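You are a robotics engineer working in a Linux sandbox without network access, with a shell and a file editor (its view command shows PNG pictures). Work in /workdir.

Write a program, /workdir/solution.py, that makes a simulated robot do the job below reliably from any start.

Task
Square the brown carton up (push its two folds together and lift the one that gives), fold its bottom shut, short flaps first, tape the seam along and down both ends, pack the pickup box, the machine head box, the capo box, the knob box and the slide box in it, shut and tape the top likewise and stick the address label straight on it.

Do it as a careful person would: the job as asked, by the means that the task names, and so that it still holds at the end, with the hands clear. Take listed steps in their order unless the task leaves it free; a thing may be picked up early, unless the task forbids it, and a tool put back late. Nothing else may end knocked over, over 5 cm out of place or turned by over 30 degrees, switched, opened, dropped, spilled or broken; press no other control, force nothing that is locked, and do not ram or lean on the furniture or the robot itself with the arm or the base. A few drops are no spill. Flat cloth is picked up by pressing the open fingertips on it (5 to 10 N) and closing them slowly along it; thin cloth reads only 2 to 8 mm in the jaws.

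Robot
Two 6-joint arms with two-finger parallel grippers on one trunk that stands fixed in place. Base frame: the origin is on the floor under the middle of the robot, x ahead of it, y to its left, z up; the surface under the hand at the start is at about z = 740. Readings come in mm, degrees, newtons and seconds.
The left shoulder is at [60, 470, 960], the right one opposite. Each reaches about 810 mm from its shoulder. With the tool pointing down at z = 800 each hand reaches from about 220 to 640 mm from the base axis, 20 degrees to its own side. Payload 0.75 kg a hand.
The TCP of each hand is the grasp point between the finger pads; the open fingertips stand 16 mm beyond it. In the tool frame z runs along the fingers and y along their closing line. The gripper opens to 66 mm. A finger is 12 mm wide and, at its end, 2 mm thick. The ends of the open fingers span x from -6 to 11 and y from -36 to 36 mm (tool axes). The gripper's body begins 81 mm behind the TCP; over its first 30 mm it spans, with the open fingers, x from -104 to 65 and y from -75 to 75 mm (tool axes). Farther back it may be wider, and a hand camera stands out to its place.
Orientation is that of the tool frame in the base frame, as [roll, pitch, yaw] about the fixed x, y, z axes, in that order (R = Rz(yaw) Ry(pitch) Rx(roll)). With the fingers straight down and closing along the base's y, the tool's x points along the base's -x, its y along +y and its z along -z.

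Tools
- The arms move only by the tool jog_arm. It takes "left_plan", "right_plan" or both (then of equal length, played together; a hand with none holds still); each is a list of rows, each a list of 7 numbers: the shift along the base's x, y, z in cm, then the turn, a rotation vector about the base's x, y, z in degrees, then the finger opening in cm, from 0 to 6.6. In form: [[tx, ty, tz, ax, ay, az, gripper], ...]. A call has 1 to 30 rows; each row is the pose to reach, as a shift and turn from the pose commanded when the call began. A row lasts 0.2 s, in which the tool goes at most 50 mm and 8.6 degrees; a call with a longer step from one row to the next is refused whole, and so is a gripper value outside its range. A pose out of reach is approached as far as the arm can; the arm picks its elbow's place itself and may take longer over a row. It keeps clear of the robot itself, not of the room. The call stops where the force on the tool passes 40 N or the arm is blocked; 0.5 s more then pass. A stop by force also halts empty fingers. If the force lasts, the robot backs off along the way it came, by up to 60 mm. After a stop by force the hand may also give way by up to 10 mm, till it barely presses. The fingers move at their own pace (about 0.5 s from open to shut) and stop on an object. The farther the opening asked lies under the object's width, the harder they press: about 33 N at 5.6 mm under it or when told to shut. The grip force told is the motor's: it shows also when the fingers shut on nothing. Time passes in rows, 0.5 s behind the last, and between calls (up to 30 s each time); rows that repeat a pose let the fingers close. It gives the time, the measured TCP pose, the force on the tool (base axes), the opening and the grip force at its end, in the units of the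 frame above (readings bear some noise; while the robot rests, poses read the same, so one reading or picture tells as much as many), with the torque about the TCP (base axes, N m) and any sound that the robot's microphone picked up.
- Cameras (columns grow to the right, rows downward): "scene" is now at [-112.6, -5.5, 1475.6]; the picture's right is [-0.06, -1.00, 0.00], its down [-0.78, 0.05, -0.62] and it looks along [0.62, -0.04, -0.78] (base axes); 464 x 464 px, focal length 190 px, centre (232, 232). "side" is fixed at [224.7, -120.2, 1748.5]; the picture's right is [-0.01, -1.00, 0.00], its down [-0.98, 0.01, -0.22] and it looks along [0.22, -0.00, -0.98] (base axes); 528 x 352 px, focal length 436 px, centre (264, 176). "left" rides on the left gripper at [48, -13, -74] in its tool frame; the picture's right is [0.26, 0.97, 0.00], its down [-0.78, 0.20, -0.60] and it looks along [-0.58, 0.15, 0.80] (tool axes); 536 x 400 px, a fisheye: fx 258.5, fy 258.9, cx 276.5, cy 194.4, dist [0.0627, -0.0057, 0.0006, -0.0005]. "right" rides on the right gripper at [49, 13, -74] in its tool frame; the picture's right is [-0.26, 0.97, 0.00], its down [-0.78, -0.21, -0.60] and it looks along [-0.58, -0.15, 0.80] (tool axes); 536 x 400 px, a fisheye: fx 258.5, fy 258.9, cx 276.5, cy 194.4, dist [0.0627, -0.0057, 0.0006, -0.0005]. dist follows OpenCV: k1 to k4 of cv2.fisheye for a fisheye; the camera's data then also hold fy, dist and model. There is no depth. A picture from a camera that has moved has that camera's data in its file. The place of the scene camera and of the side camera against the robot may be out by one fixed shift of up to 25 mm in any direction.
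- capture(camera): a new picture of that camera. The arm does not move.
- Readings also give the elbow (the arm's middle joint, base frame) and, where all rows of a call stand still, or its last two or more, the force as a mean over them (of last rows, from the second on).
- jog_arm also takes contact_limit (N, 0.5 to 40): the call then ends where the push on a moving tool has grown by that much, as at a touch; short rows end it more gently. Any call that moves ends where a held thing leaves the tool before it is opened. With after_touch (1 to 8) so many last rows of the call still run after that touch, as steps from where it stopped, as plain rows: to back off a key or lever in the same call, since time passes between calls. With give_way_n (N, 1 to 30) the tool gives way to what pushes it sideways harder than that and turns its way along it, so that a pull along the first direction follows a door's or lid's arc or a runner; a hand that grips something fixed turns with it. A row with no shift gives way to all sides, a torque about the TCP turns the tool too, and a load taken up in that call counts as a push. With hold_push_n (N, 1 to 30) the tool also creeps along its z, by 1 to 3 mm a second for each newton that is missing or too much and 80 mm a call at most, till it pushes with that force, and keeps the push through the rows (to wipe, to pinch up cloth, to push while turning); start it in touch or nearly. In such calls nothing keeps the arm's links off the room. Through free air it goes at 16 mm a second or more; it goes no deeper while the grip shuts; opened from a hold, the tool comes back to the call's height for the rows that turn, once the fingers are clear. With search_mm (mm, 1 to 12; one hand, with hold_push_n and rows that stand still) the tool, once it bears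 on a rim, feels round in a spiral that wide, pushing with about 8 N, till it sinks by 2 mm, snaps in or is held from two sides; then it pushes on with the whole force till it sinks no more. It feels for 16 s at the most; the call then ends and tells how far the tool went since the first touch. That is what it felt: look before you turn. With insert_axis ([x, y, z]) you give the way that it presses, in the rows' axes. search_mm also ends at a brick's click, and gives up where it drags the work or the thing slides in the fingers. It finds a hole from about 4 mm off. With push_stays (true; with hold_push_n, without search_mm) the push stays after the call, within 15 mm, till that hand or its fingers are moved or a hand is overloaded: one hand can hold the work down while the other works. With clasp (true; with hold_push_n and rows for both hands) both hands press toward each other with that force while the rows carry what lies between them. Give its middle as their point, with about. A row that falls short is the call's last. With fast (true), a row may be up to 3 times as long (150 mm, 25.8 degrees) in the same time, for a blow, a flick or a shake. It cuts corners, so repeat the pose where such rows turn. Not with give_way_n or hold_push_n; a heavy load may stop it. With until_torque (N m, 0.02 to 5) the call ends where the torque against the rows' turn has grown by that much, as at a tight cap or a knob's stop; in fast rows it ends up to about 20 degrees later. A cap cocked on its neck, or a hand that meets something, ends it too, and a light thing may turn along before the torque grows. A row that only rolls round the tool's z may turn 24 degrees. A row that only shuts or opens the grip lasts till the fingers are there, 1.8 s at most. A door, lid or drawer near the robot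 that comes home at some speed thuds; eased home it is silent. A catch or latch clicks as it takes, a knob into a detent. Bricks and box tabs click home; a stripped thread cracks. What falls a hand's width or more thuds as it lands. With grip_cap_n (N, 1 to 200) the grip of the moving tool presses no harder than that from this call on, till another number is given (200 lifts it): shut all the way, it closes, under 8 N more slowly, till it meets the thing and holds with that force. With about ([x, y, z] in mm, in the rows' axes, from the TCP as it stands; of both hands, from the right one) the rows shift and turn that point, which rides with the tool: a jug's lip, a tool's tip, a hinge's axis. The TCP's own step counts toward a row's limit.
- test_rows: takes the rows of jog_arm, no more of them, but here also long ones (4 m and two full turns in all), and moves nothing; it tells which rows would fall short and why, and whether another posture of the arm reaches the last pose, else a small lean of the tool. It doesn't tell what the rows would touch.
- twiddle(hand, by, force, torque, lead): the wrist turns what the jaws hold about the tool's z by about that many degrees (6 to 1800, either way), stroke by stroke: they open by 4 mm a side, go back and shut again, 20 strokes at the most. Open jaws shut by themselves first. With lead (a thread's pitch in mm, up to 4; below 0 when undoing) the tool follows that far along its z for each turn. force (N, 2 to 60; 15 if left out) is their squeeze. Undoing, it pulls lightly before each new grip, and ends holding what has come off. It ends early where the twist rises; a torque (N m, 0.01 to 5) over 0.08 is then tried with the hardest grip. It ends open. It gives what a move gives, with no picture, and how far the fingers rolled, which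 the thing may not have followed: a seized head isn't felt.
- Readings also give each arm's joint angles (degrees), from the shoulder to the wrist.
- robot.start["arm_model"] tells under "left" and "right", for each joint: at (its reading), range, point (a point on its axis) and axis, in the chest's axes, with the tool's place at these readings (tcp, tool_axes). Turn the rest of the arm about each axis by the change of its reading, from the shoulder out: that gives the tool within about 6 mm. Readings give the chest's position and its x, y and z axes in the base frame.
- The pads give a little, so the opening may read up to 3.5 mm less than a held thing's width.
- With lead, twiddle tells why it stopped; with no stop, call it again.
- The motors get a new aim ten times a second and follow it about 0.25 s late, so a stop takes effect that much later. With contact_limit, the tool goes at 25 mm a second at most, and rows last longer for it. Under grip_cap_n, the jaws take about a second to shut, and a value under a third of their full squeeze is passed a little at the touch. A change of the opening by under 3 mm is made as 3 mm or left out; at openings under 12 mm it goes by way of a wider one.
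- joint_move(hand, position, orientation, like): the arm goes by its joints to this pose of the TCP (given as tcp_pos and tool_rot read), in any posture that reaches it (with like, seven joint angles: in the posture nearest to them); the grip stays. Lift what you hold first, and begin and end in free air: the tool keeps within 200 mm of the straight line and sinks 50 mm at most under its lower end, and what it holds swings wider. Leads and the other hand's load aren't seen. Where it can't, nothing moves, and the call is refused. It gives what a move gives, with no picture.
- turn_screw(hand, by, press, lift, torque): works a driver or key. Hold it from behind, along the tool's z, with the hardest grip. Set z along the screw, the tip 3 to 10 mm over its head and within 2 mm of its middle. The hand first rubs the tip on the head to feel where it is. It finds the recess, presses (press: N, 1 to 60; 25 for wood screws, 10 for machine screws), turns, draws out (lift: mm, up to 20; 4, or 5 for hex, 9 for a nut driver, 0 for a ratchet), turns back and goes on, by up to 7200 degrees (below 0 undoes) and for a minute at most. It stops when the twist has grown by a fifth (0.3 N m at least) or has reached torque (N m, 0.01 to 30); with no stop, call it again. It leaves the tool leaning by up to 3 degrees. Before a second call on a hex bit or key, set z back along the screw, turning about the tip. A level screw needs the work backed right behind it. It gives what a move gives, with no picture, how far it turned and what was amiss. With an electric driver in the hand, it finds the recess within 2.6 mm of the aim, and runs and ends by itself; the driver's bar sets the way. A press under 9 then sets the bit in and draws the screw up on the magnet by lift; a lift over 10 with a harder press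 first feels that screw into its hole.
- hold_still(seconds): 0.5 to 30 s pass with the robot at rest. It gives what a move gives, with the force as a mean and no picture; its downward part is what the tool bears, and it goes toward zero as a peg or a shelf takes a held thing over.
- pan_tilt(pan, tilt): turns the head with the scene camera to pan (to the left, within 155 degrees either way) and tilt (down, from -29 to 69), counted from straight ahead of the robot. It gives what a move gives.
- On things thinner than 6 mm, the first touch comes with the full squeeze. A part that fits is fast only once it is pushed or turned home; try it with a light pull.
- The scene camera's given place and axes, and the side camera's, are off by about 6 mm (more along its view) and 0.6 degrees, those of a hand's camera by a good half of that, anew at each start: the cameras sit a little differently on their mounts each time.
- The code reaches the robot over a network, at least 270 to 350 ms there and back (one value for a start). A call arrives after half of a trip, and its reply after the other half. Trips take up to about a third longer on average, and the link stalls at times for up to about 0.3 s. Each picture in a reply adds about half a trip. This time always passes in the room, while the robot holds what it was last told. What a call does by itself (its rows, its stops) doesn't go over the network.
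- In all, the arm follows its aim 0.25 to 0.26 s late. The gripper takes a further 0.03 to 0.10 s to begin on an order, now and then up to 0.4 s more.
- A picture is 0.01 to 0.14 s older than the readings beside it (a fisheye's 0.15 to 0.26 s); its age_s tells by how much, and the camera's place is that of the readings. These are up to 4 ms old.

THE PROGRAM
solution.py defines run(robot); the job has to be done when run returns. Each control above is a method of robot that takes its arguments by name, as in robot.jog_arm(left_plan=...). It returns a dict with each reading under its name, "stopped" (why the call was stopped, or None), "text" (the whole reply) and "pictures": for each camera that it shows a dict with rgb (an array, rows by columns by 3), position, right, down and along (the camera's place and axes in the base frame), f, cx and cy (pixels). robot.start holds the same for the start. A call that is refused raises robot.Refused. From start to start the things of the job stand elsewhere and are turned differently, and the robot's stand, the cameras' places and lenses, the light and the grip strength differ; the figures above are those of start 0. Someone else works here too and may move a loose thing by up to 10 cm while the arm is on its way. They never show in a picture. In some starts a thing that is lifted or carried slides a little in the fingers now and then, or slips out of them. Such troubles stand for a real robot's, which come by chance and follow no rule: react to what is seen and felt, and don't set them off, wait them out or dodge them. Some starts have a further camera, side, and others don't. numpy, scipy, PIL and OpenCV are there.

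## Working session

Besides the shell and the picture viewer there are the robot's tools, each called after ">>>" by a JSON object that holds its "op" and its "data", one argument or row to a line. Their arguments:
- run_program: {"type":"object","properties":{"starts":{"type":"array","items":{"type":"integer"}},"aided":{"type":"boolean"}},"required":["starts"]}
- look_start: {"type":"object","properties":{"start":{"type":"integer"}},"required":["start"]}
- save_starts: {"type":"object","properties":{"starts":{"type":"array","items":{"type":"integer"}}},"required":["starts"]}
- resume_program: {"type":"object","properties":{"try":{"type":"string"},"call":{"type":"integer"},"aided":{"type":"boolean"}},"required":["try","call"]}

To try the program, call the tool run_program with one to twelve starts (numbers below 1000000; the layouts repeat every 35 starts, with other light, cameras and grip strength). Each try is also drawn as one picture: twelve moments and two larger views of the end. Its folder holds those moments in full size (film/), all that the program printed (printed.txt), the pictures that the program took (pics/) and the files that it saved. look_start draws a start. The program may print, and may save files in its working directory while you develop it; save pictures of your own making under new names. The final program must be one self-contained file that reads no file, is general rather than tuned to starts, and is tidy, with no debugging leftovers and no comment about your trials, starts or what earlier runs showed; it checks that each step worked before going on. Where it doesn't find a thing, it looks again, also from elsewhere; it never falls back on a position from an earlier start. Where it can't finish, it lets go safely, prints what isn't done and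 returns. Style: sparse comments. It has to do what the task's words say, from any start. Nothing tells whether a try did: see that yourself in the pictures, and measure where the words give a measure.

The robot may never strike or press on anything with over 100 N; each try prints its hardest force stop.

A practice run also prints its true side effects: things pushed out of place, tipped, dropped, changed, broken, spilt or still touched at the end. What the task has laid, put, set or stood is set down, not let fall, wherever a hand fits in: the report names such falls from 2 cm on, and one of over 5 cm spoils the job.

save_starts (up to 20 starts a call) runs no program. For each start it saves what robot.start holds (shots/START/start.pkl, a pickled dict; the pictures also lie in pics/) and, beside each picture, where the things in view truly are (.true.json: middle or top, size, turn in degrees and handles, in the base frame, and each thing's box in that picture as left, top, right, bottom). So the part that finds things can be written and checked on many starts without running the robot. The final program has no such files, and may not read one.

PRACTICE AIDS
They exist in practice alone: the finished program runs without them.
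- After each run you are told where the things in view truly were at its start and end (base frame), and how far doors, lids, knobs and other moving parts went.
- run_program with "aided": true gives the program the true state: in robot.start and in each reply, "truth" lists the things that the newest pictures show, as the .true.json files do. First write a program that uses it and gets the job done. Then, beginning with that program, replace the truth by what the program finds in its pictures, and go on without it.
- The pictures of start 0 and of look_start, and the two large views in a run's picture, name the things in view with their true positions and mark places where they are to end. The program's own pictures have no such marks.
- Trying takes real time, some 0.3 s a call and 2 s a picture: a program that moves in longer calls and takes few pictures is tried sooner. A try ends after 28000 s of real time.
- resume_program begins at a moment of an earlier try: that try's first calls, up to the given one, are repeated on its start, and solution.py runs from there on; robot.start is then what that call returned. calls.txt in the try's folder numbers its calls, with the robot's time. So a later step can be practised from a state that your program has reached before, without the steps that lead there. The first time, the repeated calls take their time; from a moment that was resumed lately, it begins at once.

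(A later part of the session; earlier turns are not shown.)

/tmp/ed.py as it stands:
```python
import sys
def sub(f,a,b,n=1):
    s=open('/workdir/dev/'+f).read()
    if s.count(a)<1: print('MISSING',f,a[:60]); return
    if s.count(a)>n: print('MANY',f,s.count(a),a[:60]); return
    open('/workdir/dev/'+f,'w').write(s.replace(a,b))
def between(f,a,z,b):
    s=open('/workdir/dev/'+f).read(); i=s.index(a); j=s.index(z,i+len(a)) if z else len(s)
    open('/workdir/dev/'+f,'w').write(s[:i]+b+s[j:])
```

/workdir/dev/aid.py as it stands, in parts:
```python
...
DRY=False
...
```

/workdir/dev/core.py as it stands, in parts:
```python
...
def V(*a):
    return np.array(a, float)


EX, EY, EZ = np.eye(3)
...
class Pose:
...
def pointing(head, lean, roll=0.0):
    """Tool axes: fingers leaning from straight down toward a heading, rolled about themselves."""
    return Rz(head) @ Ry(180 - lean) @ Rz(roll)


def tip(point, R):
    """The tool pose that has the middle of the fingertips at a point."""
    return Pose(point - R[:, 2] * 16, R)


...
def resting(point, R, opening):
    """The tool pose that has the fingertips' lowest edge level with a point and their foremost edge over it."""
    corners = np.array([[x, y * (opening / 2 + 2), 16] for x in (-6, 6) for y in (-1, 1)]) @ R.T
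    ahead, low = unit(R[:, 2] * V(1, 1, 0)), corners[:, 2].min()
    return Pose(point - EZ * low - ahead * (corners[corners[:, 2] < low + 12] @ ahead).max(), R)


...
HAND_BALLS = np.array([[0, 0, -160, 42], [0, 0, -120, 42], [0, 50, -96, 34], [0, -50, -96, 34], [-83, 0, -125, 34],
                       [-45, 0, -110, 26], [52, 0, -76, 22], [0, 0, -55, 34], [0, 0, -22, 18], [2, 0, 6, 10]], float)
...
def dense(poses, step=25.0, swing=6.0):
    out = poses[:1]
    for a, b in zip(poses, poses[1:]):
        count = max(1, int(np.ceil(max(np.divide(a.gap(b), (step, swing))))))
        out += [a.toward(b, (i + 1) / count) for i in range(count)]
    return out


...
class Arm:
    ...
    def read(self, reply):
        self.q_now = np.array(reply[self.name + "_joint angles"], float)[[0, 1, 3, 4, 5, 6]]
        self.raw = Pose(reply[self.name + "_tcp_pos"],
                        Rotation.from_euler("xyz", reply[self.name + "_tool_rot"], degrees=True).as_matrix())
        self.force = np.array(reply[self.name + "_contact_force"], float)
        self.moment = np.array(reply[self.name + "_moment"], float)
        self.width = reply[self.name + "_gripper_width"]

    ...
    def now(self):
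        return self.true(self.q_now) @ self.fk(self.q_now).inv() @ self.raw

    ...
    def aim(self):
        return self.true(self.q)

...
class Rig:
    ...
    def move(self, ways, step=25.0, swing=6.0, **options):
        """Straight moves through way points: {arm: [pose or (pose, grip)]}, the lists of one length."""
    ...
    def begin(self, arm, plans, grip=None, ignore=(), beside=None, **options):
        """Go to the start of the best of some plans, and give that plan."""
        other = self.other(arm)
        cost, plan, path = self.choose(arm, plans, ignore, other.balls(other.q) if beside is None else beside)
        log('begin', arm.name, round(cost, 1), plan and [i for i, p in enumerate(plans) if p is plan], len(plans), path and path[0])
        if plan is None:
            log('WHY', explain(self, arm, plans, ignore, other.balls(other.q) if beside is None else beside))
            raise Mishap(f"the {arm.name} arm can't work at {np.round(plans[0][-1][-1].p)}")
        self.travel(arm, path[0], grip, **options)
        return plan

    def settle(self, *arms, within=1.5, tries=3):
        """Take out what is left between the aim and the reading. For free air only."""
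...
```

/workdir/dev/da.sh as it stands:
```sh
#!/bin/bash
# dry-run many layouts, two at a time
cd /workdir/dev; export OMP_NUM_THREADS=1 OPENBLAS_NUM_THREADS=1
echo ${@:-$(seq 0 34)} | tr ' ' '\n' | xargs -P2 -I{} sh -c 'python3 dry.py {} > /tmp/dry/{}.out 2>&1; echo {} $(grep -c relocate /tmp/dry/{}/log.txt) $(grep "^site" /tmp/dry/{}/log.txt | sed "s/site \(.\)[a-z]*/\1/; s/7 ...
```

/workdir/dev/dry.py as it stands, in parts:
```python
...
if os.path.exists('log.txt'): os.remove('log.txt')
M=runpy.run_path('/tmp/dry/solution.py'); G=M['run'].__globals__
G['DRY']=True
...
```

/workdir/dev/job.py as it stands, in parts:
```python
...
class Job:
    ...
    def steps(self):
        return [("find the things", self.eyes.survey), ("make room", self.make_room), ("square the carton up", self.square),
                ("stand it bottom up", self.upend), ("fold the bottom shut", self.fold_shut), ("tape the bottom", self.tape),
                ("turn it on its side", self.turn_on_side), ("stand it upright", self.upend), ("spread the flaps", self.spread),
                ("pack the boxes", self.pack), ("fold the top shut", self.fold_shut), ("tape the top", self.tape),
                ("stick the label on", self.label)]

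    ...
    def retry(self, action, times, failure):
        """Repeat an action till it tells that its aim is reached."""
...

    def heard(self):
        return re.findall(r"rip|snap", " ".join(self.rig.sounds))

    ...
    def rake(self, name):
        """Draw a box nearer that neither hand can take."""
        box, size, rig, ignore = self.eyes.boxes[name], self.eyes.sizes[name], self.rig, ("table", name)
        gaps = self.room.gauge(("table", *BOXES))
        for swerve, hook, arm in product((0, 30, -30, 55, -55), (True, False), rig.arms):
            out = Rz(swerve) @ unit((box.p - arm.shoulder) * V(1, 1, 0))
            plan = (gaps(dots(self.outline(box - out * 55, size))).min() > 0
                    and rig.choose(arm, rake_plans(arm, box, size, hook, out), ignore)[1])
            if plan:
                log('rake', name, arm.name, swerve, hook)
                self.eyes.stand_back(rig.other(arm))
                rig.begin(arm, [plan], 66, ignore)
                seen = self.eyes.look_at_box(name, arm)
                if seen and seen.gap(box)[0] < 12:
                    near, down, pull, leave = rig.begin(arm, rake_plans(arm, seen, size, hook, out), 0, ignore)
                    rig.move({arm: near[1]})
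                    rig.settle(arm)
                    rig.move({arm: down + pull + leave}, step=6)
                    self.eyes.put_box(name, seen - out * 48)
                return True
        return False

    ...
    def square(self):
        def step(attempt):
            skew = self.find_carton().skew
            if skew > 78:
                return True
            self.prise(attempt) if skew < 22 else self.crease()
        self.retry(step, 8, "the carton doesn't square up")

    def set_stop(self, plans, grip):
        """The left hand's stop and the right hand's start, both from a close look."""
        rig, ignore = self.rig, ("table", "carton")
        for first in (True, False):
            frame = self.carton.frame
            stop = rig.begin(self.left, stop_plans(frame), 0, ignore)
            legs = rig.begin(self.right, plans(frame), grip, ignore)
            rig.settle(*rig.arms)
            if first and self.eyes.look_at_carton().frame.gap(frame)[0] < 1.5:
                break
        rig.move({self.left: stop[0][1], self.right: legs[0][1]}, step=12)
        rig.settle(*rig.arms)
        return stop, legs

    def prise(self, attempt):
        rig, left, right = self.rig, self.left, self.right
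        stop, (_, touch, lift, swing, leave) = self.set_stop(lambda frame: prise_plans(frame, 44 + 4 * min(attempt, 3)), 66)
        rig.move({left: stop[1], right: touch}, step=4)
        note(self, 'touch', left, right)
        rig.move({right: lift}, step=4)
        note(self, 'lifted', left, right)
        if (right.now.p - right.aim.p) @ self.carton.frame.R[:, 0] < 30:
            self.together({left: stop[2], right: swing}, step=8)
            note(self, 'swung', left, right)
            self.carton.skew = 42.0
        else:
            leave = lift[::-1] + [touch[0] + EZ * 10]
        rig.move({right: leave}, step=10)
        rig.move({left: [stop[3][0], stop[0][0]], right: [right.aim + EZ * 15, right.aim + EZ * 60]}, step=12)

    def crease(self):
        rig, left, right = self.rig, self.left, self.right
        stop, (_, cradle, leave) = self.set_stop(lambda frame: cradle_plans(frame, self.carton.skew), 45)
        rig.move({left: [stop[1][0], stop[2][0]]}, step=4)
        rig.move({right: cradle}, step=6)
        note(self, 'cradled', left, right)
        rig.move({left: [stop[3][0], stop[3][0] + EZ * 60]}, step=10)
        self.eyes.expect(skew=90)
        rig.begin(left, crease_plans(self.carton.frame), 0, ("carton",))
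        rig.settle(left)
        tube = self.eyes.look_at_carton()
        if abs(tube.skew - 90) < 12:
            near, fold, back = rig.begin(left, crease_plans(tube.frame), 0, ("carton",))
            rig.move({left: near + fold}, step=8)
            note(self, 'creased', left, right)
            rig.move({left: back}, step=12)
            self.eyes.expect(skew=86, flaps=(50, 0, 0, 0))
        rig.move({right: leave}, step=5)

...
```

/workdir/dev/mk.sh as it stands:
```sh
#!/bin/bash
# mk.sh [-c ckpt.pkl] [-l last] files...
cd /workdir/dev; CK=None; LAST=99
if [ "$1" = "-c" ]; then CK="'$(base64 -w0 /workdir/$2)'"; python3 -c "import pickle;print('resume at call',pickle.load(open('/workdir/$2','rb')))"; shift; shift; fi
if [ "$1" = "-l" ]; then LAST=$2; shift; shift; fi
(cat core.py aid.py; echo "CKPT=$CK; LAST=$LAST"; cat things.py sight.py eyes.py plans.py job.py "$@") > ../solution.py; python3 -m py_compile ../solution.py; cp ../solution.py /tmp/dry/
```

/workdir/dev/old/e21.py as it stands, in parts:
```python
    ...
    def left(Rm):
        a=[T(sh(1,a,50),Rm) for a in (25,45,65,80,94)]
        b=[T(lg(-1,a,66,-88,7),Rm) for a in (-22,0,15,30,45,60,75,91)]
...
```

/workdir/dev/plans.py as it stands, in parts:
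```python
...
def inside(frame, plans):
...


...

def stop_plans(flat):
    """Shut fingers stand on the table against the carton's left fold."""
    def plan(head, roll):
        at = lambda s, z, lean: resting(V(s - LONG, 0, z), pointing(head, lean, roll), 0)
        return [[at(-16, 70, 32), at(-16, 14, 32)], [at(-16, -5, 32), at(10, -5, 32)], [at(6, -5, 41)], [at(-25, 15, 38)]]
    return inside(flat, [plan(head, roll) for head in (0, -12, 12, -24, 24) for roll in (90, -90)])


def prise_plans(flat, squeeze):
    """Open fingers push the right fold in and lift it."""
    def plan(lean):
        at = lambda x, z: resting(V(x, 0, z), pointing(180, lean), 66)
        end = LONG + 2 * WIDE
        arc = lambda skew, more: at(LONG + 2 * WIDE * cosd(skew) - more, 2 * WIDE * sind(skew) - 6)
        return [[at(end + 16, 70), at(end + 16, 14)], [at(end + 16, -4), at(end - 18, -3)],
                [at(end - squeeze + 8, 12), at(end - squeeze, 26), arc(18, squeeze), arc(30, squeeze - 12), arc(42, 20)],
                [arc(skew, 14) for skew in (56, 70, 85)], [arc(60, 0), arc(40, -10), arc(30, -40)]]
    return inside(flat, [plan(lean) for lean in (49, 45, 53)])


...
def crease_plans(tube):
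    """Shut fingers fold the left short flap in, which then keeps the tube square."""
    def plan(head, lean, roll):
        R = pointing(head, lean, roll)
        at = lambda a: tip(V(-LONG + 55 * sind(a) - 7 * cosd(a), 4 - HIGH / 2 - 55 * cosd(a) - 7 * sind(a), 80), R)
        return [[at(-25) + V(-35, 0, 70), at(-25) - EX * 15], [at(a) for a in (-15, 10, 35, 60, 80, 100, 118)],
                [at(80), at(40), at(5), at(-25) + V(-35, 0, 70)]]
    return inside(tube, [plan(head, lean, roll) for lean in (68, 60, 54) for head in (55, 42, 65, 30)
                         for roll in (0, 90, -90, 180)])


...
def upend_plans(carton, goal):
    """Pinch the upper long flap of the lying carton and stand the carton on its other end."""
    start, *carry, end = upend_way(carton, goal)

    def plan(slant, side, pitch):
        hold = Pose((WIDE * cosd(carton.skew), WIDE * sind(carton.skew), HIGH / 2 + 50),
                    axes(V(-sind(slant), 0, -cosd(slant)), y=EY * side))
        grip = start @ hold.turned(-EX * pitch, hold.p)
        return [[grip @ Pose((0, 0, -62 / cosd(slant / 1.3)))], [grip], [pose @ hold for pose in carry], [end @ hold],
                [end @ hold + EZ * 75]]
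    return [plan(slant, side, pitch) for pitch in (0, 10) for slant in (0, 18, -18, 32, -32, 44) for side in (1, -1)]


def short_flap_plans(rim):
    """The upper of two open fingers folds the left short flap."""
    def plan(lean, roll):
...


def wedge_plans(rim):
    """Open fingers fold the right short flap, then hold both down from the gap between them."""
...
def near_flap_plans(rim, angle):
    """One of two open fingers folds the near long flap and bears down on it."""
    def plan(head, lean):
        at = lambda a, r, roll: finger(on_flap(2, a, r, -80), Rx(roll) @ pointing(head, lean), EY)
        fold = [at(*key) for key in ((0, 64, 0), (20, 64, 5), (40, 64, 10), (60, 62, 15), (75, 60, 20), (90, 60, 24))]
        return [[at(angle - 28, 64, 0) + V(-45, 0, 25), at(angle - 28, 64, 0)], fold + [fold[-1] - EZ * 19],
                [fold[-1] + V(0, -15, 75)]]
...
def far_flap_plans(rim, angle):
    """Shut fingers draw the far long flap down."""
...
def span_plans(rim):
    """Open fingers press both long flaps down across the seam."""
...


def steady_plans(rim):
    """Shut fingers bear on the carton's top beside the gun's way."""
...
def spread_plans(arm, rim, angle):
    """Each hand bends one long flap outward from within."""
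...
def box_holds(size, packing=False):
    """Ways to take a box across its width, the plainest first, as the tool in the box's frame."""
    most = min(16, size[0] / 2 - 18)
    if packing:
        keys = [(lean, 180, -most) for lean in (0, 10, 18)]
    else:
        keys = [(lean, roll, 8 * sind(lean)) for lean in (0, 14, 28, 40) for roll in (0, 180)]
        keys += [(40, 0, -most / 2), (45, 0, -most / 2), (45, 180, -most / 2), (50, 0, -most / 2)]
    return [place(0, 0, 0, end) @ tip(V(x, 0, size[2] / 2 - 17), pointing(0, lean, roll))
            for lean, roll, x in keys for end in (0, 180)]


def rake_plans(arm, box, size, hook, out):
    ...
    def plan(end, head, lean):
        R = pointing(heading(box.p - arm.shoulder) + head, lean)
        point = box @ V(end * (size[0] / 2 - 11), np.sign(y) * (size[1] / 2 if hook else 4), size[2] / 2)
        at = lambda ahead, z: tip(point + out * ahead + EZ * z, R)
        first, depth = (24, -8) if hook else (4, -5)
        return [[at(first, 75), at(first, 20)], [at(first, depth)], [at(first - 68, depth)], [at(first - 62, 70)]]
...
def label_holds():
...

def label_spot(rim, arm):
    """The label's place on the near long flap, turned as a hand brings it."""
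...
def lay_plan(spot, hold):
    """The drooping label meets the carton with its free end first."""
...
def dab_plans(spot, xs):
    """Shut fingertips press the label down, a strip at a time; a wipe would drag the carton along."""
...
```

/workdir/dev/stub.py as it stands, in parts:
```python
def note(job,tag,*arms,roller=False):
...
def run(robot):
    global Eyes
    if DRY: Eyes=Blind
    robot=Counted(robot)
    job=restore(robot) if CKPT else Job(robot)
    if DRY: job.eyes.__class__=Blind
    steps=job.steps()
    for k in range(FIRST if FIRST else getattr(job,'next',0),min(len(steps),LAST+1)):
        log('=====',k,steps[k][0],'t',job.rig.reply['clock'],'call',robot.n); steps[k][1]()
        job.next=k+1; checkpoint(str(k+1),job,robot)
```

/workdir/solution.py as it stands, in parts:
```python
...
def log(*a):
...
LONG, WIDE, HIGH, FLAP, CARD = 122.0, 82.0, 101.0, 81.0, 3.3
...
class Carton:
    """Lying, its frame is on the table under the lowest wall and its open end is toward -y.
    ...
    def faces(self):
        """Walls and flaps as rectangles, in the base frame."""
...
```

```bash
cd /workdir/dev; export OMP_NUM_THREADS=1; cat > /tmp/au.py <<'E'
import runpy,numpy as np,sys
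G=runpy.run_path('/tmp/dry/solution.py')['run'].__globals__; globals().update(G)
u,v=np.meshgrid(np.linspace(0,1,40),np.linspace(0,1,20))
def tree(c,drop=()):
    F=np.delete(c.faces(),list(drop),0)
    return cKDTree(np.vstack([f[0]+u.reshape(-1,1)*(f[1]-f[0])+v.reshape(-1,1)*(f[3]-f[0]) for f in F]))
def au(name,plans,c,legs=None,drop=()):
    T=tree(c,drop); out=[]
    for k,p in enumerate(plans):
        d=np.array([T.query(q@HAND_BALLS[:7,:3])[0]-HAND_BALLS[:7,3] for q in dense(sum([p[i] for i in legs or range(len(p))],[]))]).min(0)
        out.append(f'{k}:{d.min():.0f}'+'wwllbbc'[d.argmin()])
    print(name,' '.join(out))
class L: side=1.0
class R: side=-1.0
I=Pose(); S=lambda *f: Carton(I,True,90,f,True)
au('upend',upend_plans(Carton(I),Pose((0,0,182))),Carton(I),(0,1))
au('short',short_flap_plans(I),S(0,0,-15,-15),None,(1,))
au('wedge',wedge_plans(I),S(90,90,-15,-15),(1,2))
au('near',near_flap_plans(I,-18),S(90,90,90,-15),(0,1))
au('near0',near_flap_plans(I,-18),S(90,90,-18,-15),(0,))
au('far',far_flap_plans(I,-18),S(90,90,90,90))
au('far0',far_flap_plans(I,-18),S(90,90,90,-18),(0,))
au('span',span_plans(I),S(90,90,90,90))
au('steady',steady_plans(I),S(90,90,90,90))
au('sprL',spread_plans(L,I,0),S(0,0,0,0),None,(10,))
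au('sprR',spread_plans(R,I,0),S(0,0,0,0),None,(7,))
au('dab',dab_plans(label_spot(I,L),(52,-50)),S(90,90,90,90))
au('lay',[lay_plan(label_spot(I,L),h) for h in label_holds()],S(90,90,90,90))
E
python3 /tmp/au.py; cat > /tmp/e7.py <<'E'
exec(open('/tmp/ed.py').read())
sub('core.py',"log('begin', arm.name,","log('begin', __import__('sys')._getframe(1).f_code.co_name, arm.name,")
sub('plans.py','''    def plan(head, lean, roll):
        R = pointing(head, lean, roll)
        at = lambda a: tip(V(-LONG + 55''','''    def plan(head, lean):
        R = pointing(head, lean)
        at = lambda a: tip(V(-LONG + 55''')
sub('plans.py','''[plan(head, lean, roll) for lean in (68, 60, 54) for head in (55, 42, 65, 30)
                         for roll in (0, 90, -90, 180)])''','''[plan(head, lean) for lean in (68, 64, 60) for head in (55, 48, 63)])''')
E
python3 /tmp/e7.py; grep "^begin" ../runs/072_start20/log.txt | awk '$5>1 && $5!=10 && $5!=20 {print $2,$4,$5}' | uniq | tr '\n' ';'
```

```text
upend 0:23c 1:23c 2:28b 3:3c 4:3c 5:28b 6:3b 7:-16c 8:-16c 9:3b 10:-9b 11:-19c 12:24c 13:24c 14:29b 15:4c 16:4c 17:29b 18:4b 19:-13c 20:-13c 21:4b 22:-8b 23:-17c
short 0:27c 1:40c 2:22c 3:34b 4:17c 5:27b
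wedge 0:-1b 1:-19c
near 0:33l 1:35l 2:34l 3:36l 4:36l 5:38l 6:31c 7:27c 8:33l 9:42l 10:40l 11:44l
near0 0:27l 1:28l 2:27l 3:24l 4:25l 5:24l 6:31l 7:32l 8:33l 9:22l 10:24l 11:22l
far 0:41c 1:32c 2:24c 3:45c 4:36l
far0 0:15l 1:12l 2:12l 3:10l 4:1l
span 0:-9c 1:-11c 2:-11c 3:-3c 4:-4c 5:-4c 6:-9c 7:-11c 8:-11c 9:20l 10:19b 11:19b 12:27b 13:27b 14:27b 15:10l 16:10l 17:10l
steady 0:39l 1:23c 2:28l 3:38l 4:30c 5:34l 6:27l 7:27c 8:25c 9:27l 10:27l 11:23c 12:54b 13:25c 14:32l 15:52l 16:30c 17:36l 18:36b 19:13c 20:16l 21:37l 22:25c 23:28l 24:14l 25:13c 26:15l 27:17l 28:17l 29:16c 30:50b 31:21c 32:27l 33:52l 34:27c 35:34l
sprL 0:14c 1:15c 2:14c 3:5c 4:6c 5:5c 6:23c 7:24c 8:23c 9:19l 10:20l 11:14l 12:10l 13:11l 14:6l 15:28l 16:29l 17:22l 18:19l 19:20l 20:14l 21:10l 22:11l 23:6l 24:28l 25:29l 26:22l
sprR 0:74l 1:84l 2:85l 3:73l 4:84l 5:76l 6:75l 7:82l 8:91l 9:74l 10:84l 11:85l 12:73l 13:84l 14:76l 15:75l 16:82l 17:91l 18:68c 19:77c 20:89c 21:67c 22:80c 23:80b 24:69c 25:75c 26:85c 27:91b 28:87c 29:85c 30:90b 31:83c 32:77c 33:92b 34:92c 35:91c
dab 0:26c 1:32l 2:32l 3:40c 4:48l 5:48l 6:10c 7:15l 8:15l 9:25c 10:32l 11:32l 12:40c 13:48l 14:48l 15:9c 16:13l 17:13l 18:39c 19:46l 20:46l 21:47c 22:54l 23:54l 24:33c 25:38l 26:38l
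lay 0:11l 1:11l 2:7l 3:7l 4:7l 5:7l 6:-0l 7:-4l 8:-4l 9:-0l
right [0] 24;right [10] 12;left [12] 18;right [0] 18;right [1] 3;right [0] 6;left [0] 32;right [17] 24;left [0] 6;right [0] 2;left [0] 12;left [2] 12;right [0] 5;right [2] 4;left [1] 18;left [2] 36;left [4] 30;right [0] 30;right [21] 24;left [4] 27;right [0] 36;left [3] 6;right [0] 2;left [0] 12;left [3] 6;right [0] 2;left [0] 12;left [3] 6;right [0] 2;left [0] 12;left [3] 6;right [0] 2;left [0] 12;right [0] 5;
```

```bash
cd /workdir/dev; cat > /tmp/e8.py <<'E'
exec(open('/tmp/ed.py').read())
sub('plans.py','''    return [plan(slant, side, pitch) for pitch in (0, 10) for slant in (0, 18, -18, 32, -32, 44) for side in (1, -1)]''',
'''    return [plan(slant * side, side, pitch) for pitch in (0, 10) for slant in (0, 18, 30, -16) for side in (1, -1)]''')
between('plans.py','def stop_plans','def prise_plans','''def stop_plans(flat):
    """Shut fingers stand on the table against the carton's left fold."""
    def plan(head, roll):
        at = lambda s, z, lean: resting(V(s - LONG, 0, z), pointing(head, lean, roll), 0)
        return [[at(-16, 70, 32), at(-16, 14, 32)], [at(-16, -6, 32), at(7, -6, 32)], [at(4, -5, 41)], [at(-25, 15, 38)]]
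    return inside(flat, [plan(head, roll) for head in (0, -12, 12, -24, 24) for roll in (90, -90)])


''')
sub('job.py','''        rig.settle(*rig.arms)
        return stop, legs
''','''        rig.settle(*rig.arms)
        # Fingers that are pushed along the table jam, so they feel for it and then go just over it.
        down, ahead = stop[1][0], stop[2][0] if grip < 66 else stop[1][1]
        rig.move({self.left: down}, step=4)
        clear = EZ * (np.clip(self.left.now.p[2] - down.p[2], 0, 11) + 3)
        note(self, 'felt', self.left)
        rig.move({self.left: [down + clear, ahead + clear, ahead]}, step=4)
        note(self, 'stop', self.left)
        return stop, legs
''')
sub('job.py','rig.move({left: stop[1], right: touch}, step=4)','rig.move({right: touch}, step=4)')
sub('job.py','''        rig.move({left: [stop[1][0], stop[2][0]]}, step=4)
''','')
sub('job.py','if skew > 78:','if skew > 83.5 - max(0, attempt - 4):')
sub('job.py','''self.retry(step, 8, "the carton doesn't square up")''','''self.retry(step, 10, "the carton doesn't square up")''')
sub('plans.py','''(50, 0, -most / 2)]
''','''(50, 0, -most / 2), (48, 0, 16 - size[0] / 2)]
''')
sub('plans.py','''point = box @ V(end * (size[0] / 2 - 11), np.sign(y) * (size[1] / 2 if hook else 4), size[2] / 2)''',
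'''point = box @ V(end * (size[0] / 2 - (11 if hook else 18)), np.sign(y) * (size[1] / 2 if hook else 4 * abs(y)), size[2] / 2)''')
sub('job.py','''                    rig.move({arm: down + pull + leave}, step=6)
''','''                    deeper = np.zeros(3) if hook else self.feel(arm, down[0], 6)
                    note(self, 'rake', arm)
                    rig.move({arm: [pose + deeper for pose in down + pull] + leave}, step=6)
''')
sub('job.py','''    def heard(self):''','''    def feel(self, arm, pose, give):
        """Go down at a pose till what lies there holds the hand up by some millimetres. Gives the further shift."""
        for shift in -EZ * np.arange(0, 17, 4)[:, None]:
            self.rig.move({arm: pose + shift}, step=5)
            if arm.now.p[2] - arm.aim.p[2] > give:
                break
        return shift

    def heard(self):''')
sub('stub.py','''steps[k][1]()
''','''
        try: steps[k][1]()
        except Trouble as e:
            if DRY: raise
            print('TROUBLE',k,e); return
''')
E
python3 /tmp/e8.py; cat > /tmp/au2.py <<'E'
exec(open('/tmp/au.py').read().split("au('short'")[0])
E
./mk.sh stub.py; python3 /tmp/au2.py; cd ../runs; grep -B3 -A2 "rake slide" 073_start26/log.txt | sed -n 8,14p | cut -c1-150; cd ../dev;  ./da.sh 26 30 28 34 16 24 3 18 2 25
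```

```text
upend 0:23c 1:23c 2:28b 3:28b 4:6b 5:6b 6:6c 7:6c 8:24c 9:24c 10:29b 11:29b 12:7b 13:7b 14:7c 15:7c
  see knob box #286 26/0 [344.2 355.6 754. ] 29 err[-3.8 -0.4  0. ] -0.6 [56. 40. 28.]
  see slide box #286 85/2 [ 730.3 -143.5  756. ] 4 err[-4.7 -1.5  0. ] 0.7 [72. 32. 32.]
in the way ['slide box'] [('slide box', array([ 730.3, -143.5,  756. ]), 4)]
rake slide box right 0 False
begin right 34.5 [0] 1 [  32.2   57.7   47.3  152.3  -32.4 -148.5]
  see slide box #290 50/0 [ 727.  -143.7  756. ] 2 err[-8.  -1.7  0. ] -0.9 [72. 32. 32.]
--
30 9 s 15 [ 378 -182 ] -52 59 l 33 [ 452 -170 ] -66 28 f 85 [ 350 -265 ] -96 33 dry ok, clock 1284
26 13 s 16 [ 378 -182 ] -52 42 l 35 [ 422 -200 ] -66 28 f 90 [ 350 -250 ] -104 14 dry ok, clock 1406
28 7 s 17 [ 366 -182 ] -52 71 l 35 [ 452 -170 ] -66 55 f 85 [ 350 -205 ] -104 54 dry ok, clock 1249
34 10 s 16 [ 378 -182 ] -52 107 l 24 [ 452 -185 ] -66 97 f 59 [ 350 -220 ] -104 34 dry ok, clock 1335
16 9 s 16 [ 378 -182 ] -52 107 l 17 [ 452 -170 ] -66 45 f 48 [ 370 -205 ] -104 38 dry ok, clock 1290
24 8 s 17 [ 366 -182 ] -52 106 l 12 [ 452 -170 ] -66 90 f 72 [370 -25 ] -104 31 dry ok, clock 1294
3 10 s 15 [ 378 -182 ] -52 80 l 24 [ 422 -170 ] -66 40 f 48 [ 370 -250 ] -96 34 dry ok, clock 1301
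18 13 s 15 [ 366 -182 ] -52 127 l 20 [ 452 -170 ] -66 72 f 64 [ 370 -115 ] -96 32 dry ok, clock 1387
2 9 s 16 [ 378 -182 ] -52 82 l 18 [ 452 -170 ] -66 72 f 29 [390 -10 ] -104 80 dry ok, clock 1291
25 10 s 17 [ 378 -182 ] -52 147 l 16 [ 452 -170 ] -66 120 f 39 [ 370 -160 ] -104 71 dry ok, clock 1326
```

>>> {"op": "run_program", "data": {
  "starts": [26,22,3],
  "aided": true
}}

```text
start 26: the program ran to its end; ended at 761 s after 418 calls; force stops 7, the hardest at 48 N; side effects: none; picture: runs/074_start26/film.png
truly, at the start (base frame, mm): pickup box middle [303.0, 52.0, 759.0], turned -8.0 degrees; brown carton inside top [365.0, -330.0, 823.0], turned -90.0 degrees; machine head box middle [420.0, -19.0, 756.0], turned -99.0 degrees; capo box middle [320.0, -138.0, 753.0], turned -2.0 degrees; knob box middle [470.0, -165.0, 754.0], turned -99.0 degrees; slide box middle [635.0, -149.0, 756.0], turned 179.0 degrees; address label middle [520.0, -30.0, 815.0], turned -90.0 degrees; machine head middle [354.0, 538.0, 765.0], turned 0.0 degrees; machine head middle [354.0, 643.0, 765.0], turned 0.0 degrees; machine head middle [298.0, 538.0, 765.0], turned 0.0 degrees; machine head middle [298.0, 643.0, 765.0], turned 0.0 degrees; brown carton left bottom flap middle [323.0, -290.0, 748.0], turned to 0.0 degrees (shut 90.0, open 0.0); brown carton front bottom flap middle [319.0, -330.0, 742.0], turned to 0.0 degrees (shut 90.0, open 0.0); brown carton left wall middle [410.0, -290.0, 748.0], turned to 2.0 degrees (shut 90.0, open 0.0); bass neck middle [568.0, 518.0, 752.0], turned -90.0 degrees; brown carton back bottom flap middle [319.0, -490.0, 751.0], turned to 0.0 degrees (shut 90.0, open 0.0)
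truly, at the end (base frame, mm): brown carton middle [346.0, -260.0, 742.0], turned -84.0 degrees; pickup box middle [351.0, 268.0, 759.0], turned 90.0 degrees; brown carton inside top [301.0, -264.0, 823.0], turned -84.0 degrees; machine head box middle [363.0, 163.0, 756.0], turned -91.0 degrees; capo box middle [275.0, 132.0, 753.0], turned -90.0 degrees; knob box middle [350.0, 356.0, 754.0], turned 180.0 degrees; slide box middle [422.0, 102.0, 756.0], turned -119.0 degrees; address label middle [526.0, -28.0, 815.0], turned -85.0 degrees; brown carton back wall middle [363.0, -418.0, 751.0], turned to 178.0 degrees (shut 90.0, open 0.0); brown carton left wall middle [341.0, -220.0, 748.0], turned to 2.0 degrees (shut 90.0, open 0.0); brown carton back bottom flap middle [272.0, -428.0, 751.0], turned to 0.0 degrees (shut 90.0, open 0.0); brown carton back top flap middle [454.0, -409.0, 751.0], turned to 0.0 degrees (shut 90.0, open 0.0); brown carton left bottom flap middle [254.0, -229.0, 748.0], turned to 0.0 degrees (shut 90.0, open 0.0); brown carton left top flap middle [428.0, -210.0, 748.0], turned to 0.0 degrees (shut 90.0, open 0.0); brown carton front bottom flap middle [255.0, -269.0, 742.0], turned to 0.1 degrees (shut 90.0, open 0.0); brown carton front top flap middle [436.0, -250.0, 742.0], turned to 0.1 degrees (shut 90.0, open 0.0)
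truly, parts that move: brown carton left bottom flap turns from 90 (shut) to 0 (open) degrees: 0 at the start, 0 to 0 on the way, 0 at the end; brown carton front bottom flap turns from 90 (shut) to 0 (open) degrees: 0 at the start, 0 to 0.1 on the way, 0.1 at the end; brown carton left wall turns from 90 (shut) to 0 (open) degrees: 2 at the start, 2 to 2 on the way, 2 at the end; brown carton back bottom flap turns from 90 (shut) to 0 (open) degrees: 0 at the start, 0 to 0 on the way, 0 at the end; brown carton back wall turns from 90 (shut) to 0 (open) degrees: 178 at the start, 178 to 178 on the way, 178 at the end; brown carton left top flap turns from 90 (shut) to 0 (open) degrees: 0 at the start, 0 to 0 on the way, 0 at the end; brown carton front top flap turns from 90 (shut) to 0 (open) degrees: 0 at the start, 0 to 0.1 on the way, 0.1 at the end; brown carton back top flap turns from 90 (shut) to 0 (open) degrees: 0 at the start, 0 to 0 on the way, 0 at the end
trying again: stopped in row 5 (right hand): the force on the tool passed its limit at 40 N (the readings are from after the stop); the commanded pose is now the measured one
trying again: the slide box isn't gripped
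trying again: stopped in row 5 (right hand): the force on the tool passed its limit at 41 N (the readings are from after the stop); the commanded pose is now the measured one
trying again: stopped in row 5 (right hand): the force on the tool passed its limit at 47 N (the readings are from after the stop); the commanded pose is now the measured one
trying again: stopped in row 5 (right hand): the force on the tool passed its limit at 46 N (the readings are from after the stop); the commanded pose is now the measured one
trying again: stopped in row 5 (right hand): the force on the tool passed its limit at 48 N (the readings are from after the stop); the commanded pose is now the measured one
trying again: stopped in row 5 (right hand): the force on the tool passed its limit at 48 N (the readings are from after the stop); the commanded pose is now the measured one
trying again: stopped in row 5 (right hand): the force on the tool passed its limit at 48 N (the readings are from after the stop); the commanded pose is now the measured one
TROUBLE 1 the flat carton doesn't slide

start 22: the program ran to its end; ended at 809 s after 395 calls; force stops 0; side effects: pc carton is still touched; pc gun is still touched; picture: runs/074_start22/film.png
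truly, at the start (base frame, mm): pickup box middle [332.0, 221.0, 759.0], turned 83.0 degrees; brown carton inside top [390.0, -175.0, 823.0], turned -77.0 degrees; machine head box middle [437.0, 58.0, 756.0], turned -4.0 degrees; capo box middle [306.0, 29.0, 753.0], turned -17.0 degrees; knob box middle [589.0, -37.0, 754.0], turned -111.0 degrees; slide box middle [611.0, 70.0, 756.0], turned -28.0 degrees; address label middle [519.0, 185.0, 815.0], turned -96.0 degrees; machine head middle [354.0, 739.0, 765.0], turned 0.0 degrees; machine head middle [298.0, 739.0, 765.0], turned 0.0 degrees; machine head middle [354.0, 844.0, 765.0], turned 0.0 degrees; machine head middle [298.0, 844.0, 765.0], turned 0.0 degrees; bass neck middle [568.0, 719.0, 752.0], turned -90.0 degrees; brown carton front bottom flap middle [344.0, -185.0, 742.0], turned to 0.0 degrees (shut 90.0, open 0.0); brown carton left bottom flap middle [339.0, -145.0, 748.0], turned to 0.0 degrees (shut 90.0, open 0.0); brown carton back bottom flap middle [379.0, -341.0, 751.0], turned to 0.0 degrees (shut 90.0, open 0.0); brown carton left wall middle [424.0, -126.0, 748.0], turned to 2.0 degrees (shut 90.0, open 0.0)
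truly, at the end (base frame, mm): brown carton middle [239.0, -159.0, 872.0], turned -58.0 degrees; pickup box middle [332.0, 221.0, 759.0], turned 83.0 degrees; brown carton inside top [308.0, -115.0, 916.0], turned -58.0 degrees; machine head box middle [316.0, 324.0, 756.0], turned 89.0 degrees; capo box middle [406.0, 277.0, 753.0], turned -60.0 degrees; knob box middle [317.0, 129.0, 754.0], turned -91.0 degrees; slide box middle [545.0, 75.0, 756.0], turned -28.0 degrees; address label middle [519.0, 185.0, 815.0], turned -96.0 degrees; red tape gun middle [203.0, 17.0, 1059.0], turned -55.0 degrees; brown carton back bottom flap middle [340.0, -88.0, 928.0], turned to 81.5 degrees (shut 90.0, open 0.0); brown carton left bottom flap middle [264.0, -43.0, 919.0], turned to 89.5 degrees (shut 90.0, open 0.0); brown carton left wall middle [241.0, -10.0, 871.0], turned to 92.2 degrees (shut 90.0, open 0.0); brown carton back wall middle [374.0, -66.0, 872.0], turned to 87.8 degrees (shut 90.0, open 0.0); brown carton front bottom flap middle [255.0, -148.0, 958.0], turned to 29.1 degrees (shut 90.0, open 0.0); brown carton right bottom flap middle [348.0, -182.0, 920.0], turned to 88.9 degrees (shut 90.0, open 0.0); brown carton left top flap middle [242.0, -10.0, 784.0], turned to 0.0 degrees (shut 90.0, open 0.0)
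truly, parts that move: brown carton front bottom flap turns from 90 (shut) to 0 (open) degrees: 0 at the start, -6.5 to 90.3 on the way, 29.1 at the end; brown carton left bottom flap turns from 90 (shut) to 0 (open) degrees: 0 at the start, 0 to 90 on the way, 89.5 at the end; brown carton back bottom flap turns from 90 (shut) to 0 (open) degrees: 0 at the start, -2 to 90.3 on the way, 81.5 at the end; brown carton left wall turns from 90 (shut) to 0 (open) degrees: 2 at the start, 2 to 92.3 on the way, 92.2 at the end; brown carton back wall turns from 90 (shut) to 0 (open) degrees: 178 at the start, 87.7 to 178 on the way, 87.8 at the end; brown carton left top flap turns from 90 (shut) to 0 (open) degrees: 0 at the start, 0 to 0 on the way, 0 at the end; brown carton front top flap turns from 90 (shut) to 0 (open) degrees: 0 at the start, 0 to 3.1 on the way, 0.6 at the end; brown carton back top flap turns from 90 (shut) to 0 (open) degrees: 0 at the start, -6.2 to 6.7 on the way, -0.4 at the end
trying again: the left arm can't work at [456.  31. 769.]
trying again: the left arm can't work at [457.  31. 769.]
trying again: the left arm can't work at [457.  31. 769.]
trying again: the left arm can't work at [457.  31. 769.]
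trying again: the right arm can't reach [ 147.   91. 1071.]
trying again: the right arm can't work at [ 223.    6. 1201.]
trying again: the right arm can't work at [ 223.    6. 1201.]
trying again: the right arm can't work at [ 223.    6. 1201.]
trying again: the right arm can't work at [ 223.    6. 1201.]
trying again: the right arm can't work at [ 223.    6. 1201.]
TROUBLE 5 the tape gun can't be run over the seam

start 3: the program ran to its end; ended at 927 s after 497 calls; force stops 0; side effects: none; picture: runs/074_start3/film.png
truly, at the start (base frame, mm): brown carton middle [428.0, -295.0, 742.0], turned -90.0 degrees; pickup box middle [332.0, 25.0, 759.0], turned -36.0 degrees; brown carton inside top [384.0, -295.0, 823.0], turned -90.0 degrees; machine head box middle [425.0, 101.0, 756.0], turned 89.0 degrees; capo box middle [350.0, -109.0, 753.0], turned -120.0 degrees; knob box middle [346.0, 160.0, 754.0], turned 94.0 degrees; slide box middle [463.0, -110.0, 756.0], turned 166.0 degrees; address label middle [527.0, 24.0, 815.0], turned -93.0 degrees; label feeder middle [553.0, 22.0, 777.0], turned -93.0 degrees; brown carton left wall middle [428.0, -255.0, 748.0], turned to 2.0 degrees (shut 90.0, open 0.0); brown carton left bottom flap middle [340.0, -256.0, 748.0], turned to 0.0 degrees (shut 90.0, open 0.0); brown carton front bottom flap middle [337.0, -296.0, 742.0], turned to 0.0 degrees (shut 90.0, open 0.0); brown carton back wall middle [429.0, -455.0, 751.0], turned to 178.0 degrees (shut 90.0, open 0.0); brown carton back bottom flap middle [338.0, -456.0, 751.0], turned to 0.0 degrees (shut 90.0, open 0.0); brown carton left top flap middle [515.0, -254.0, 748.0], turned to 0.0 degrees (shut 90.0, open 0.0); brown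 carton front top flap middle [519.0, -294.0, 742.0], turned to 0.0 degrees (shut 90.0, open 0.0)
truly, at the end (base frame, mm): brown carton middle [428.0, -295.0, 742.0], turned -90.0 degrees; pickup box middle [373.0, 265.0, 759.0], turned 180.0 degrees; brown carton inside top [384.0, -295.0, 823.0], turned -90.0 degrees; machine head box middle [326.0, 185.0, 756.0], turned 109.0 degrees; capo box middle [361.0, 337.0, 753.0], turned -150.0 degrees; knob box middle [282.0, 174.0, 754.0], turned 109.0 degrees; slide box middle [434.0, 189.0, 756.0], turned 151.0 degrees; address label middle [527.0, 24.0, 815.0], turned -93.0 degrees; brown carton back bottom flap middle [338.0, -456.0, 751.0], turned to 0.0 degrees (shut 90.0, open 0.0); brown carton back wall middle [429.0, -455.0, 751.0], turned to 178.0 degrees (shut 90.0, open 0.0); brown carton back top flap middle [521.0, -454.0, 751.0], turned to 0.0 degrees (shut 90.0, open 0.0); brown carton front bottom flap middle [337.0, -296.0, 742.0], turned to 0.0 degrees (shut 90.0, open 0.0); brown carton left bottom flap middle [340.0, -256.0, 748.0], turned to 0.0 degrees (shut 90.0, open 0.0); label feeder middle [553.0, 22.0, 777.0], turned -93.0 degrees; brown carton left wall middle [428.0, -255.0, 748.0], turned to 2.0 degrees (shut 90.0, open 0.0); brown carton front top flap middle [519.0, -294.0, 742.0], turned to 0.0 degrees (shut 90.0, open 0.0)
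truly, parts that move: brown carton left wall turns from 90 (shut) to 0 (open) degrees: 2 at the start, 2 to 2 on the way, 2 at the end; brown carton left bottom flap turns from 90 (shut) to 0 (open) degrees: 0 at the start, 0 to 0 on the way, 0 at the end; brown carton front bottom flap turns from 90 (shut) to 0 (open) degrees: 0 at the start, 0 to 0 on the way, 0 at the end; brown carton back wall turns from 90 (shut) to 0 (open) degrees: 178 at the start, 178 to 178 on the way, 178 at the end; brown carton back bottom flap turns from 90 (shut) to 0 (open) degrees: 0 at the start, 0 to 0 on the way, 0 at the end; brown carton left top flap turns from 90 (shut) to 0 (open) degrees: 0 at the start, 0 to 0 on the way, 0 at the end; brown carton front top flap turns from 90 (shut) to 0 (open) degrees: 0 at the start, 0 to 0 on the way, 0 at the end; brown carton back top flap turns from 90 (shut) to 0 (open) degrees: 0 at the start, 0 to 0 on the way, 0 at the end
trying again: the knob box isn't to be seen
trying again: the knob box isn't to be seen
trying again: the knob box isn't to be seen
trying again: the knob box isn't to be seen
trying again: the knob box isn't to be seen
trying again: the knob box isn't to be seen
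trying again: the knob box isn't to be seen
trying again: the knob box isn't to be seen
trying again: the knob box isn't to be seen
trying again: the knob box isn't to be seen
trying again: the knob box isn't to be seen
trying again: the knob box isn't to be seen
trying again: the knob box isn't to be seen
trying again: the knob box isn't to be seen
trying again: the knob box isn't to be seen
TROUBLE 1 the boxes are in the carton's way
```

```bash
cd /workdir/runs; grep -B4 "^STOP" 074_start26/log.txt | grep -v "in the way\|box #" | cut -c1-170 | sed -n '1,3p;8,18p'; echo; grep -v "box #\|in the way" 074_start22/log.txt | sed -n '/===== 2/,$p' | grep "creased\|felt\|^stop\|=====\|WHY\|^tape\|span\|gun" | cut -c1-185 | head -30; echo;  grep "knob\|machine\|CARRY" 074_start3/log.txt | cut -c1-130 | sed -n '4,26p'
```

```text
relocate slide box right [ 602.3 -138.4  756. ] [420. 100. 756.] -120.00000000000001
begin pick right 19.5 [0] 1 [  38.8   50.2   54.7  154.5  -56.1 -130.6]
STOP stopped in row 5 (right hand): the force on the tool passed its limit at 40 N (the readings are from after the stop); the commanded pose is now the measured one []
--
begin drag left 16.9 [54] 120 [67.2 49.5 65.1 -4.3 22.9  5.6]
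begin drag right 4.9 [2] 120 [  2.7   2.  135.3   3.9  34.9 -39.3]
drag0 #359 l e[ 0.6 -1.   1. ] F[-6.2 -1.3  2.2] w40 r e[-1.3 -1.7  1.5] F[0.9 0.9 1.5] w40  | C[347, -259, 742] yaw-85 tilt0 bbf=0 btf=0 fbf=0.1 lbf=0 ltf=0 lw=2 rtf=-0 
STOP stopped in row 5 (right hand): the force on the tool passed its limit at 47 N (the readings are from after the stop); the commanded pose is now the measured one []
--
begin drag left 16.8 [54] 120 [67.3 49.5 65.  -4.3 22.9  5.7]
begin drag right 4.9 [2] 120 [  2.6   1.9 135.4   3.9  34.8 -39.3]
drag0 #373 l e[ 2.9 -2.1  0.4] F[-6.9 -1.6  2. ] w40 r e[-0.2 -0.5  0.6] F[0.3 1.6 1.3] w40  | C[347, -259, 742] yaw-85 tilt0 bbf=0 btf=0 fbf=0.1 lbf=0 ltf=0 lw=2 rtf=-0 
STOP stopped in row 5 (right hand): the force on the tool passed its limit at 46 N (the readings are from after the stop); the commanded pose is now the measured one []
--

===== 2 square the carton up t 386.1 call 190
felt #208 l e[2.2 0.2 5.2] F[-8.2 -6.6  7.9] w0  | C[417, -119, 742] yaw-90 tilt0 ftf=0.1 lbf=0 ltf=0 lw=2 rbf=0 rtf=-0 
stop #209 l e[2.6 2.6 7.4] F[-6.1 -4.2  7.3] w0  | C[418, -125, 742] yaw-90 tilt0 ftf=0.1 lbf=0 ltf=0 lw=2 rbf=0 rtf=-0 
felt #236 l e[2.  0.1 5.2] F[-9.1 -7.1  9.1] w0  | C[417, -120, 742] yaw-91 tilt0 fbf=0.1 lbf=0 ltf=0 lw=27.2 rbf=0 rtf=-0 
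stop #237 l e[2.4 0.1 4.1] F[-7.2 -5.5  6.7] w0  | C[417, -125, 742] yaw-91 tilt0 fbf=0.1 lbf=0 ltf=0 lw=26.1 rbf=0 rtf=-0 
creased #249 l e[ 0.9 -5.5 -5.9] F[-11.9  -9.5   2.5] w0 r e[ 3.3  9.1 16.4] F[ 7.3  1.7 18.8] w46  | C[435, -123, 742] yaw-98 tilt0 bbf=1.2 btf=0 fbf=0.1 lbf=82.1 lw=87.6 rbf=0 rtf=-0 
WHY feeder-5 feeder-27 feeder-31 follow5/10
WHY feeder-5 feeder-27 feeder-28 feeder-31 follow5/10
WHY feeder-5 feeder-27 feeder-28 feeder-31 follow5/10
WHY feeder-5 feeder-27 feeder-28 feeder-31 follow5/10
===== 3 stand it bottom up t 534.5 call 276
===== 4 fold the bottom shut t 583.1 call 296
===== 5 tape the bottom t 669.7 call 333
  see gun #336 70/2 [ 531.8 -558.8  769. ] -3 
begin fetch_gun right 2.8 [8] 36 [-21.4  14.2 139.9 153.7  37.3  15.5]
  see gun #342 109/12 [ 532.5 -559.1  769. ] -3 err[4.5 2.9 0. ] 0.8 
  see gun #346 89/15 [ 532.2 -558.8  769. ] -3 err[4.2 3.2 0. ] 0.9 
gun gripped #348 r e[-1.4 -0.3  0.2] F[-3.3 -1.6  1.4] w22  | C[322, -231, 871] yaw-52 tilt90 bbf=44.8 lbf=87.8 lw=89.3 rbf=87.3 rtf=-0 
  see gun #355 11/33 [ 546.2 -375.  1089.6] 111 err[-1.8  4.   2.6] 9.6 [2.6 5.3]
span #363 l e[ 5.7 -3.3 31.9] F[ 3.7 -1.8 16.7] w66  | C[321, -232, 871] yaw-52 tilt90 bbf=90 fbf=90 lbf=89.7 lw=89.5 rbf=89.7 
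tape #370 r e[ 9.7 -1.4 -2.7] F[ 5.4  0.1 -7. ] w23 roller[113.9  -1.4 -40.2] 0rip  | C[321, -232, 871] yaw-52 tilt90 bbf=90.3 fbf=90.3 lbf=90 lw=89.4 rbf=90 
tape #372 r e[11.5 -1.9 -1.4] F[ 6.7  0.8 -7.7] w23 roller[107.4  -3.4 -39.6] 0rip  | C[318, -228, 871] yaw-52 tilt90 bbf=90.3 fbf=90.3 lbf=90 lw=89.4 rbf=90 
tape #374 r e[11.8 -1.3 -2.2] F[ 7.3  1.3 -7.9] w23 roller[ 98.4  -2.6 -40.6] 0rip  | C[313, -221, 871] yaw-52 tilt90 bbf=90.3 fbf=90.3 lbf=90 lw=89.4 rbf=90 
tape #375 r e[12.  -1.3 -2. ] F[ 6.1  0.6 -7. ] w23 roller[ 98.   -2.2 -11.3] 0rip  | C[313, -221, 871] yaw-52 tilt90 bbf=90.3 fbf=90.3 lbf=90 lw=89.4 rbf=90 
tape #376 r e[1.5 0.8 0.2] F[-3.4 -4.7 -6.2] w22 roller[116.9   0.5   4.5] 0rip  | C[313, -221, 871] yaw-52 tilt90 bbf=90.3 fbf=90.3 lbf=90 lw=89.4 rbf=90 
tape #377 r e[ 1.2  0.  -1.3] F[-4.2 -4.  -6.9] w22 roller[124.8  -0.4  12.8] 0rip  | C[313, -221, 871] yaw-52 tilt90 bbf=90.3 fbf=90.3 lbf=90 lw=89.4 rbf=90 
tape #378 r e[ 0.8  0.6 -1.4] F[ 0.9  1.2 -5.8] w22 roller[121.8  -0.8  20.6] 0rip  | C[313, -221, 871] yaw-52 tilt90 bbf=90.3 fbf=90.3 lbf=90 lw=89.4 rbf=90 
tape #379 r e[ 2.  -0.1 -2.6] F[ 3.2  4.9 -3. ] w22 roller[112.9  -1.4  18.5] 0rip  | C[313, -221, 871] yaw-52 tilt90 bbf=90.3 fbf=90.3 lbf=90 lw=89.4 rbf=90 
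tape #380 r e[ 4.2  0.3 -0.8] F[ 5.2  3.5 -2.6] w22 roller[113.3  -0.    0.9] 0rip  | C[313, -221, 871] yaw-52 tilt90 bbf=90.3 fbf=90.3 lbf=90 lw=89.4 rbf=90 
tape #381 r e[13.6 -1.  -1.8] F[10.7  6.5 -2. ] w24 roller[57.3 -0.9 -3. ] 0rip  | C[288, -193, 871] yaw-50 tilt90 bbf=90.3 fbf=90.3 lbf=90 lw=89.4 rbf=90 

relocate machine head box left [428.8 100.4 756. ] [375. 265. 756.] 0.0
  see machine head box #64 96/0 [429.3 100.6 756. ] 88 err[ 4.3 -0.4  0. ] -0.5 [96. 52. 32.]
  see machine head box #69 55/0 [443.6  50.3 756. ] 86 err[3.6 0.3 0. ] -0.5 [96. 52. 32.]
  see machine head box #74 79/0 [443.9  50.5 756. ] 85 err[3.9 0.5 0. ] -0.7 [96. 52. 32.]
  see knob box #74 72/0 [350. 160. 754.] 94 err[4. 0. 0.] 0.2 [56. 40. 28.]
in the way ['machine head box', 'pickup box', 'capo box', 'slide box'] [('machine head box', array([443.9,  50.5, 756. ]), 85), ('
  see machine head box #101 71/0 [443.3  50.2 756. ] 86 err[3.3 0.2 0. ] -0.5 [96. 52. 32.]
  see knob box #101 79/0 [349.9 159.3 754. ] 94 err[ 3.9 -0.7  0. ] 0.2 [56. 40. 28.]
in the way ['machine head box', 'capo box', 'slide box'] [('machine head box', array([443.3,  50.2, 756. ]), 86), ('capo box', arr
  see machine head box #127 50/0 [443.9  50.  756. ] 86 err[3.9 0.  0. ] -0.1 [96. 52. 32.]
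  see knob box #127 63/0 [350.2 159.5 754. ] 94 err[ 4.2 -0.5  0. ] -0.0 [56. 40. 28.]
in the way ['machine head box', 'capo box', 'slide box'] [('machine head box', array([443.9,  50. , 756. ]), 86), ('slide box', ar
  see machine head box #153 50/0 [443.6  49.7 756. ] 86 err[ 3.6 -0.3  0. ] -0.3 [96. 52. 32.]
  see knob box #153 38/0 [350.  159.7 754. ] 94 err[ 4.  -0.3  0. ] -0.4 [56. 40. 28.]
in the way ['machine head box', 'slide box'] [('machine head box', array([443.6,  49.7, 756. ]), 86), ('slide box', array([ 466.8,
  see machine head box #179 57/0 [444.1  50.  756. ] 85 err[4.1 0.  0. ] -0.6 [96. 52. 32.]
  see knob box #179 62/0 [350.3 159.3 754. ] 94 err[ 4.3 -0.7  0. ] -0.4 [56. 40. 28.]
in the way ['machine head box', 'slide box'] [('machine head box', array([444.1,  50. , 756. ]), 85)]
  see machine head box #208 67/1 [443.1  49.8 756. ] 86 err[ 3.1 -0.2  0. ] -0.3 [96. 52. 32.]
  see knob box #208 60/0 [349.5 159.7 754. ] 94 err[ 3.5 -0.3  0. ] -0.4 [56. 40. 28.]
in the way ['machine head box'] [('machine head box', array([443.1,  49.8, 756. ]), 86)]
rake machine head box left 0 False
  see machine head box #212 61/0 [443.3  50.5 756. ] 86 err[3.3 0.5 0. ] -0.2 [96. 52. 32.]
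```

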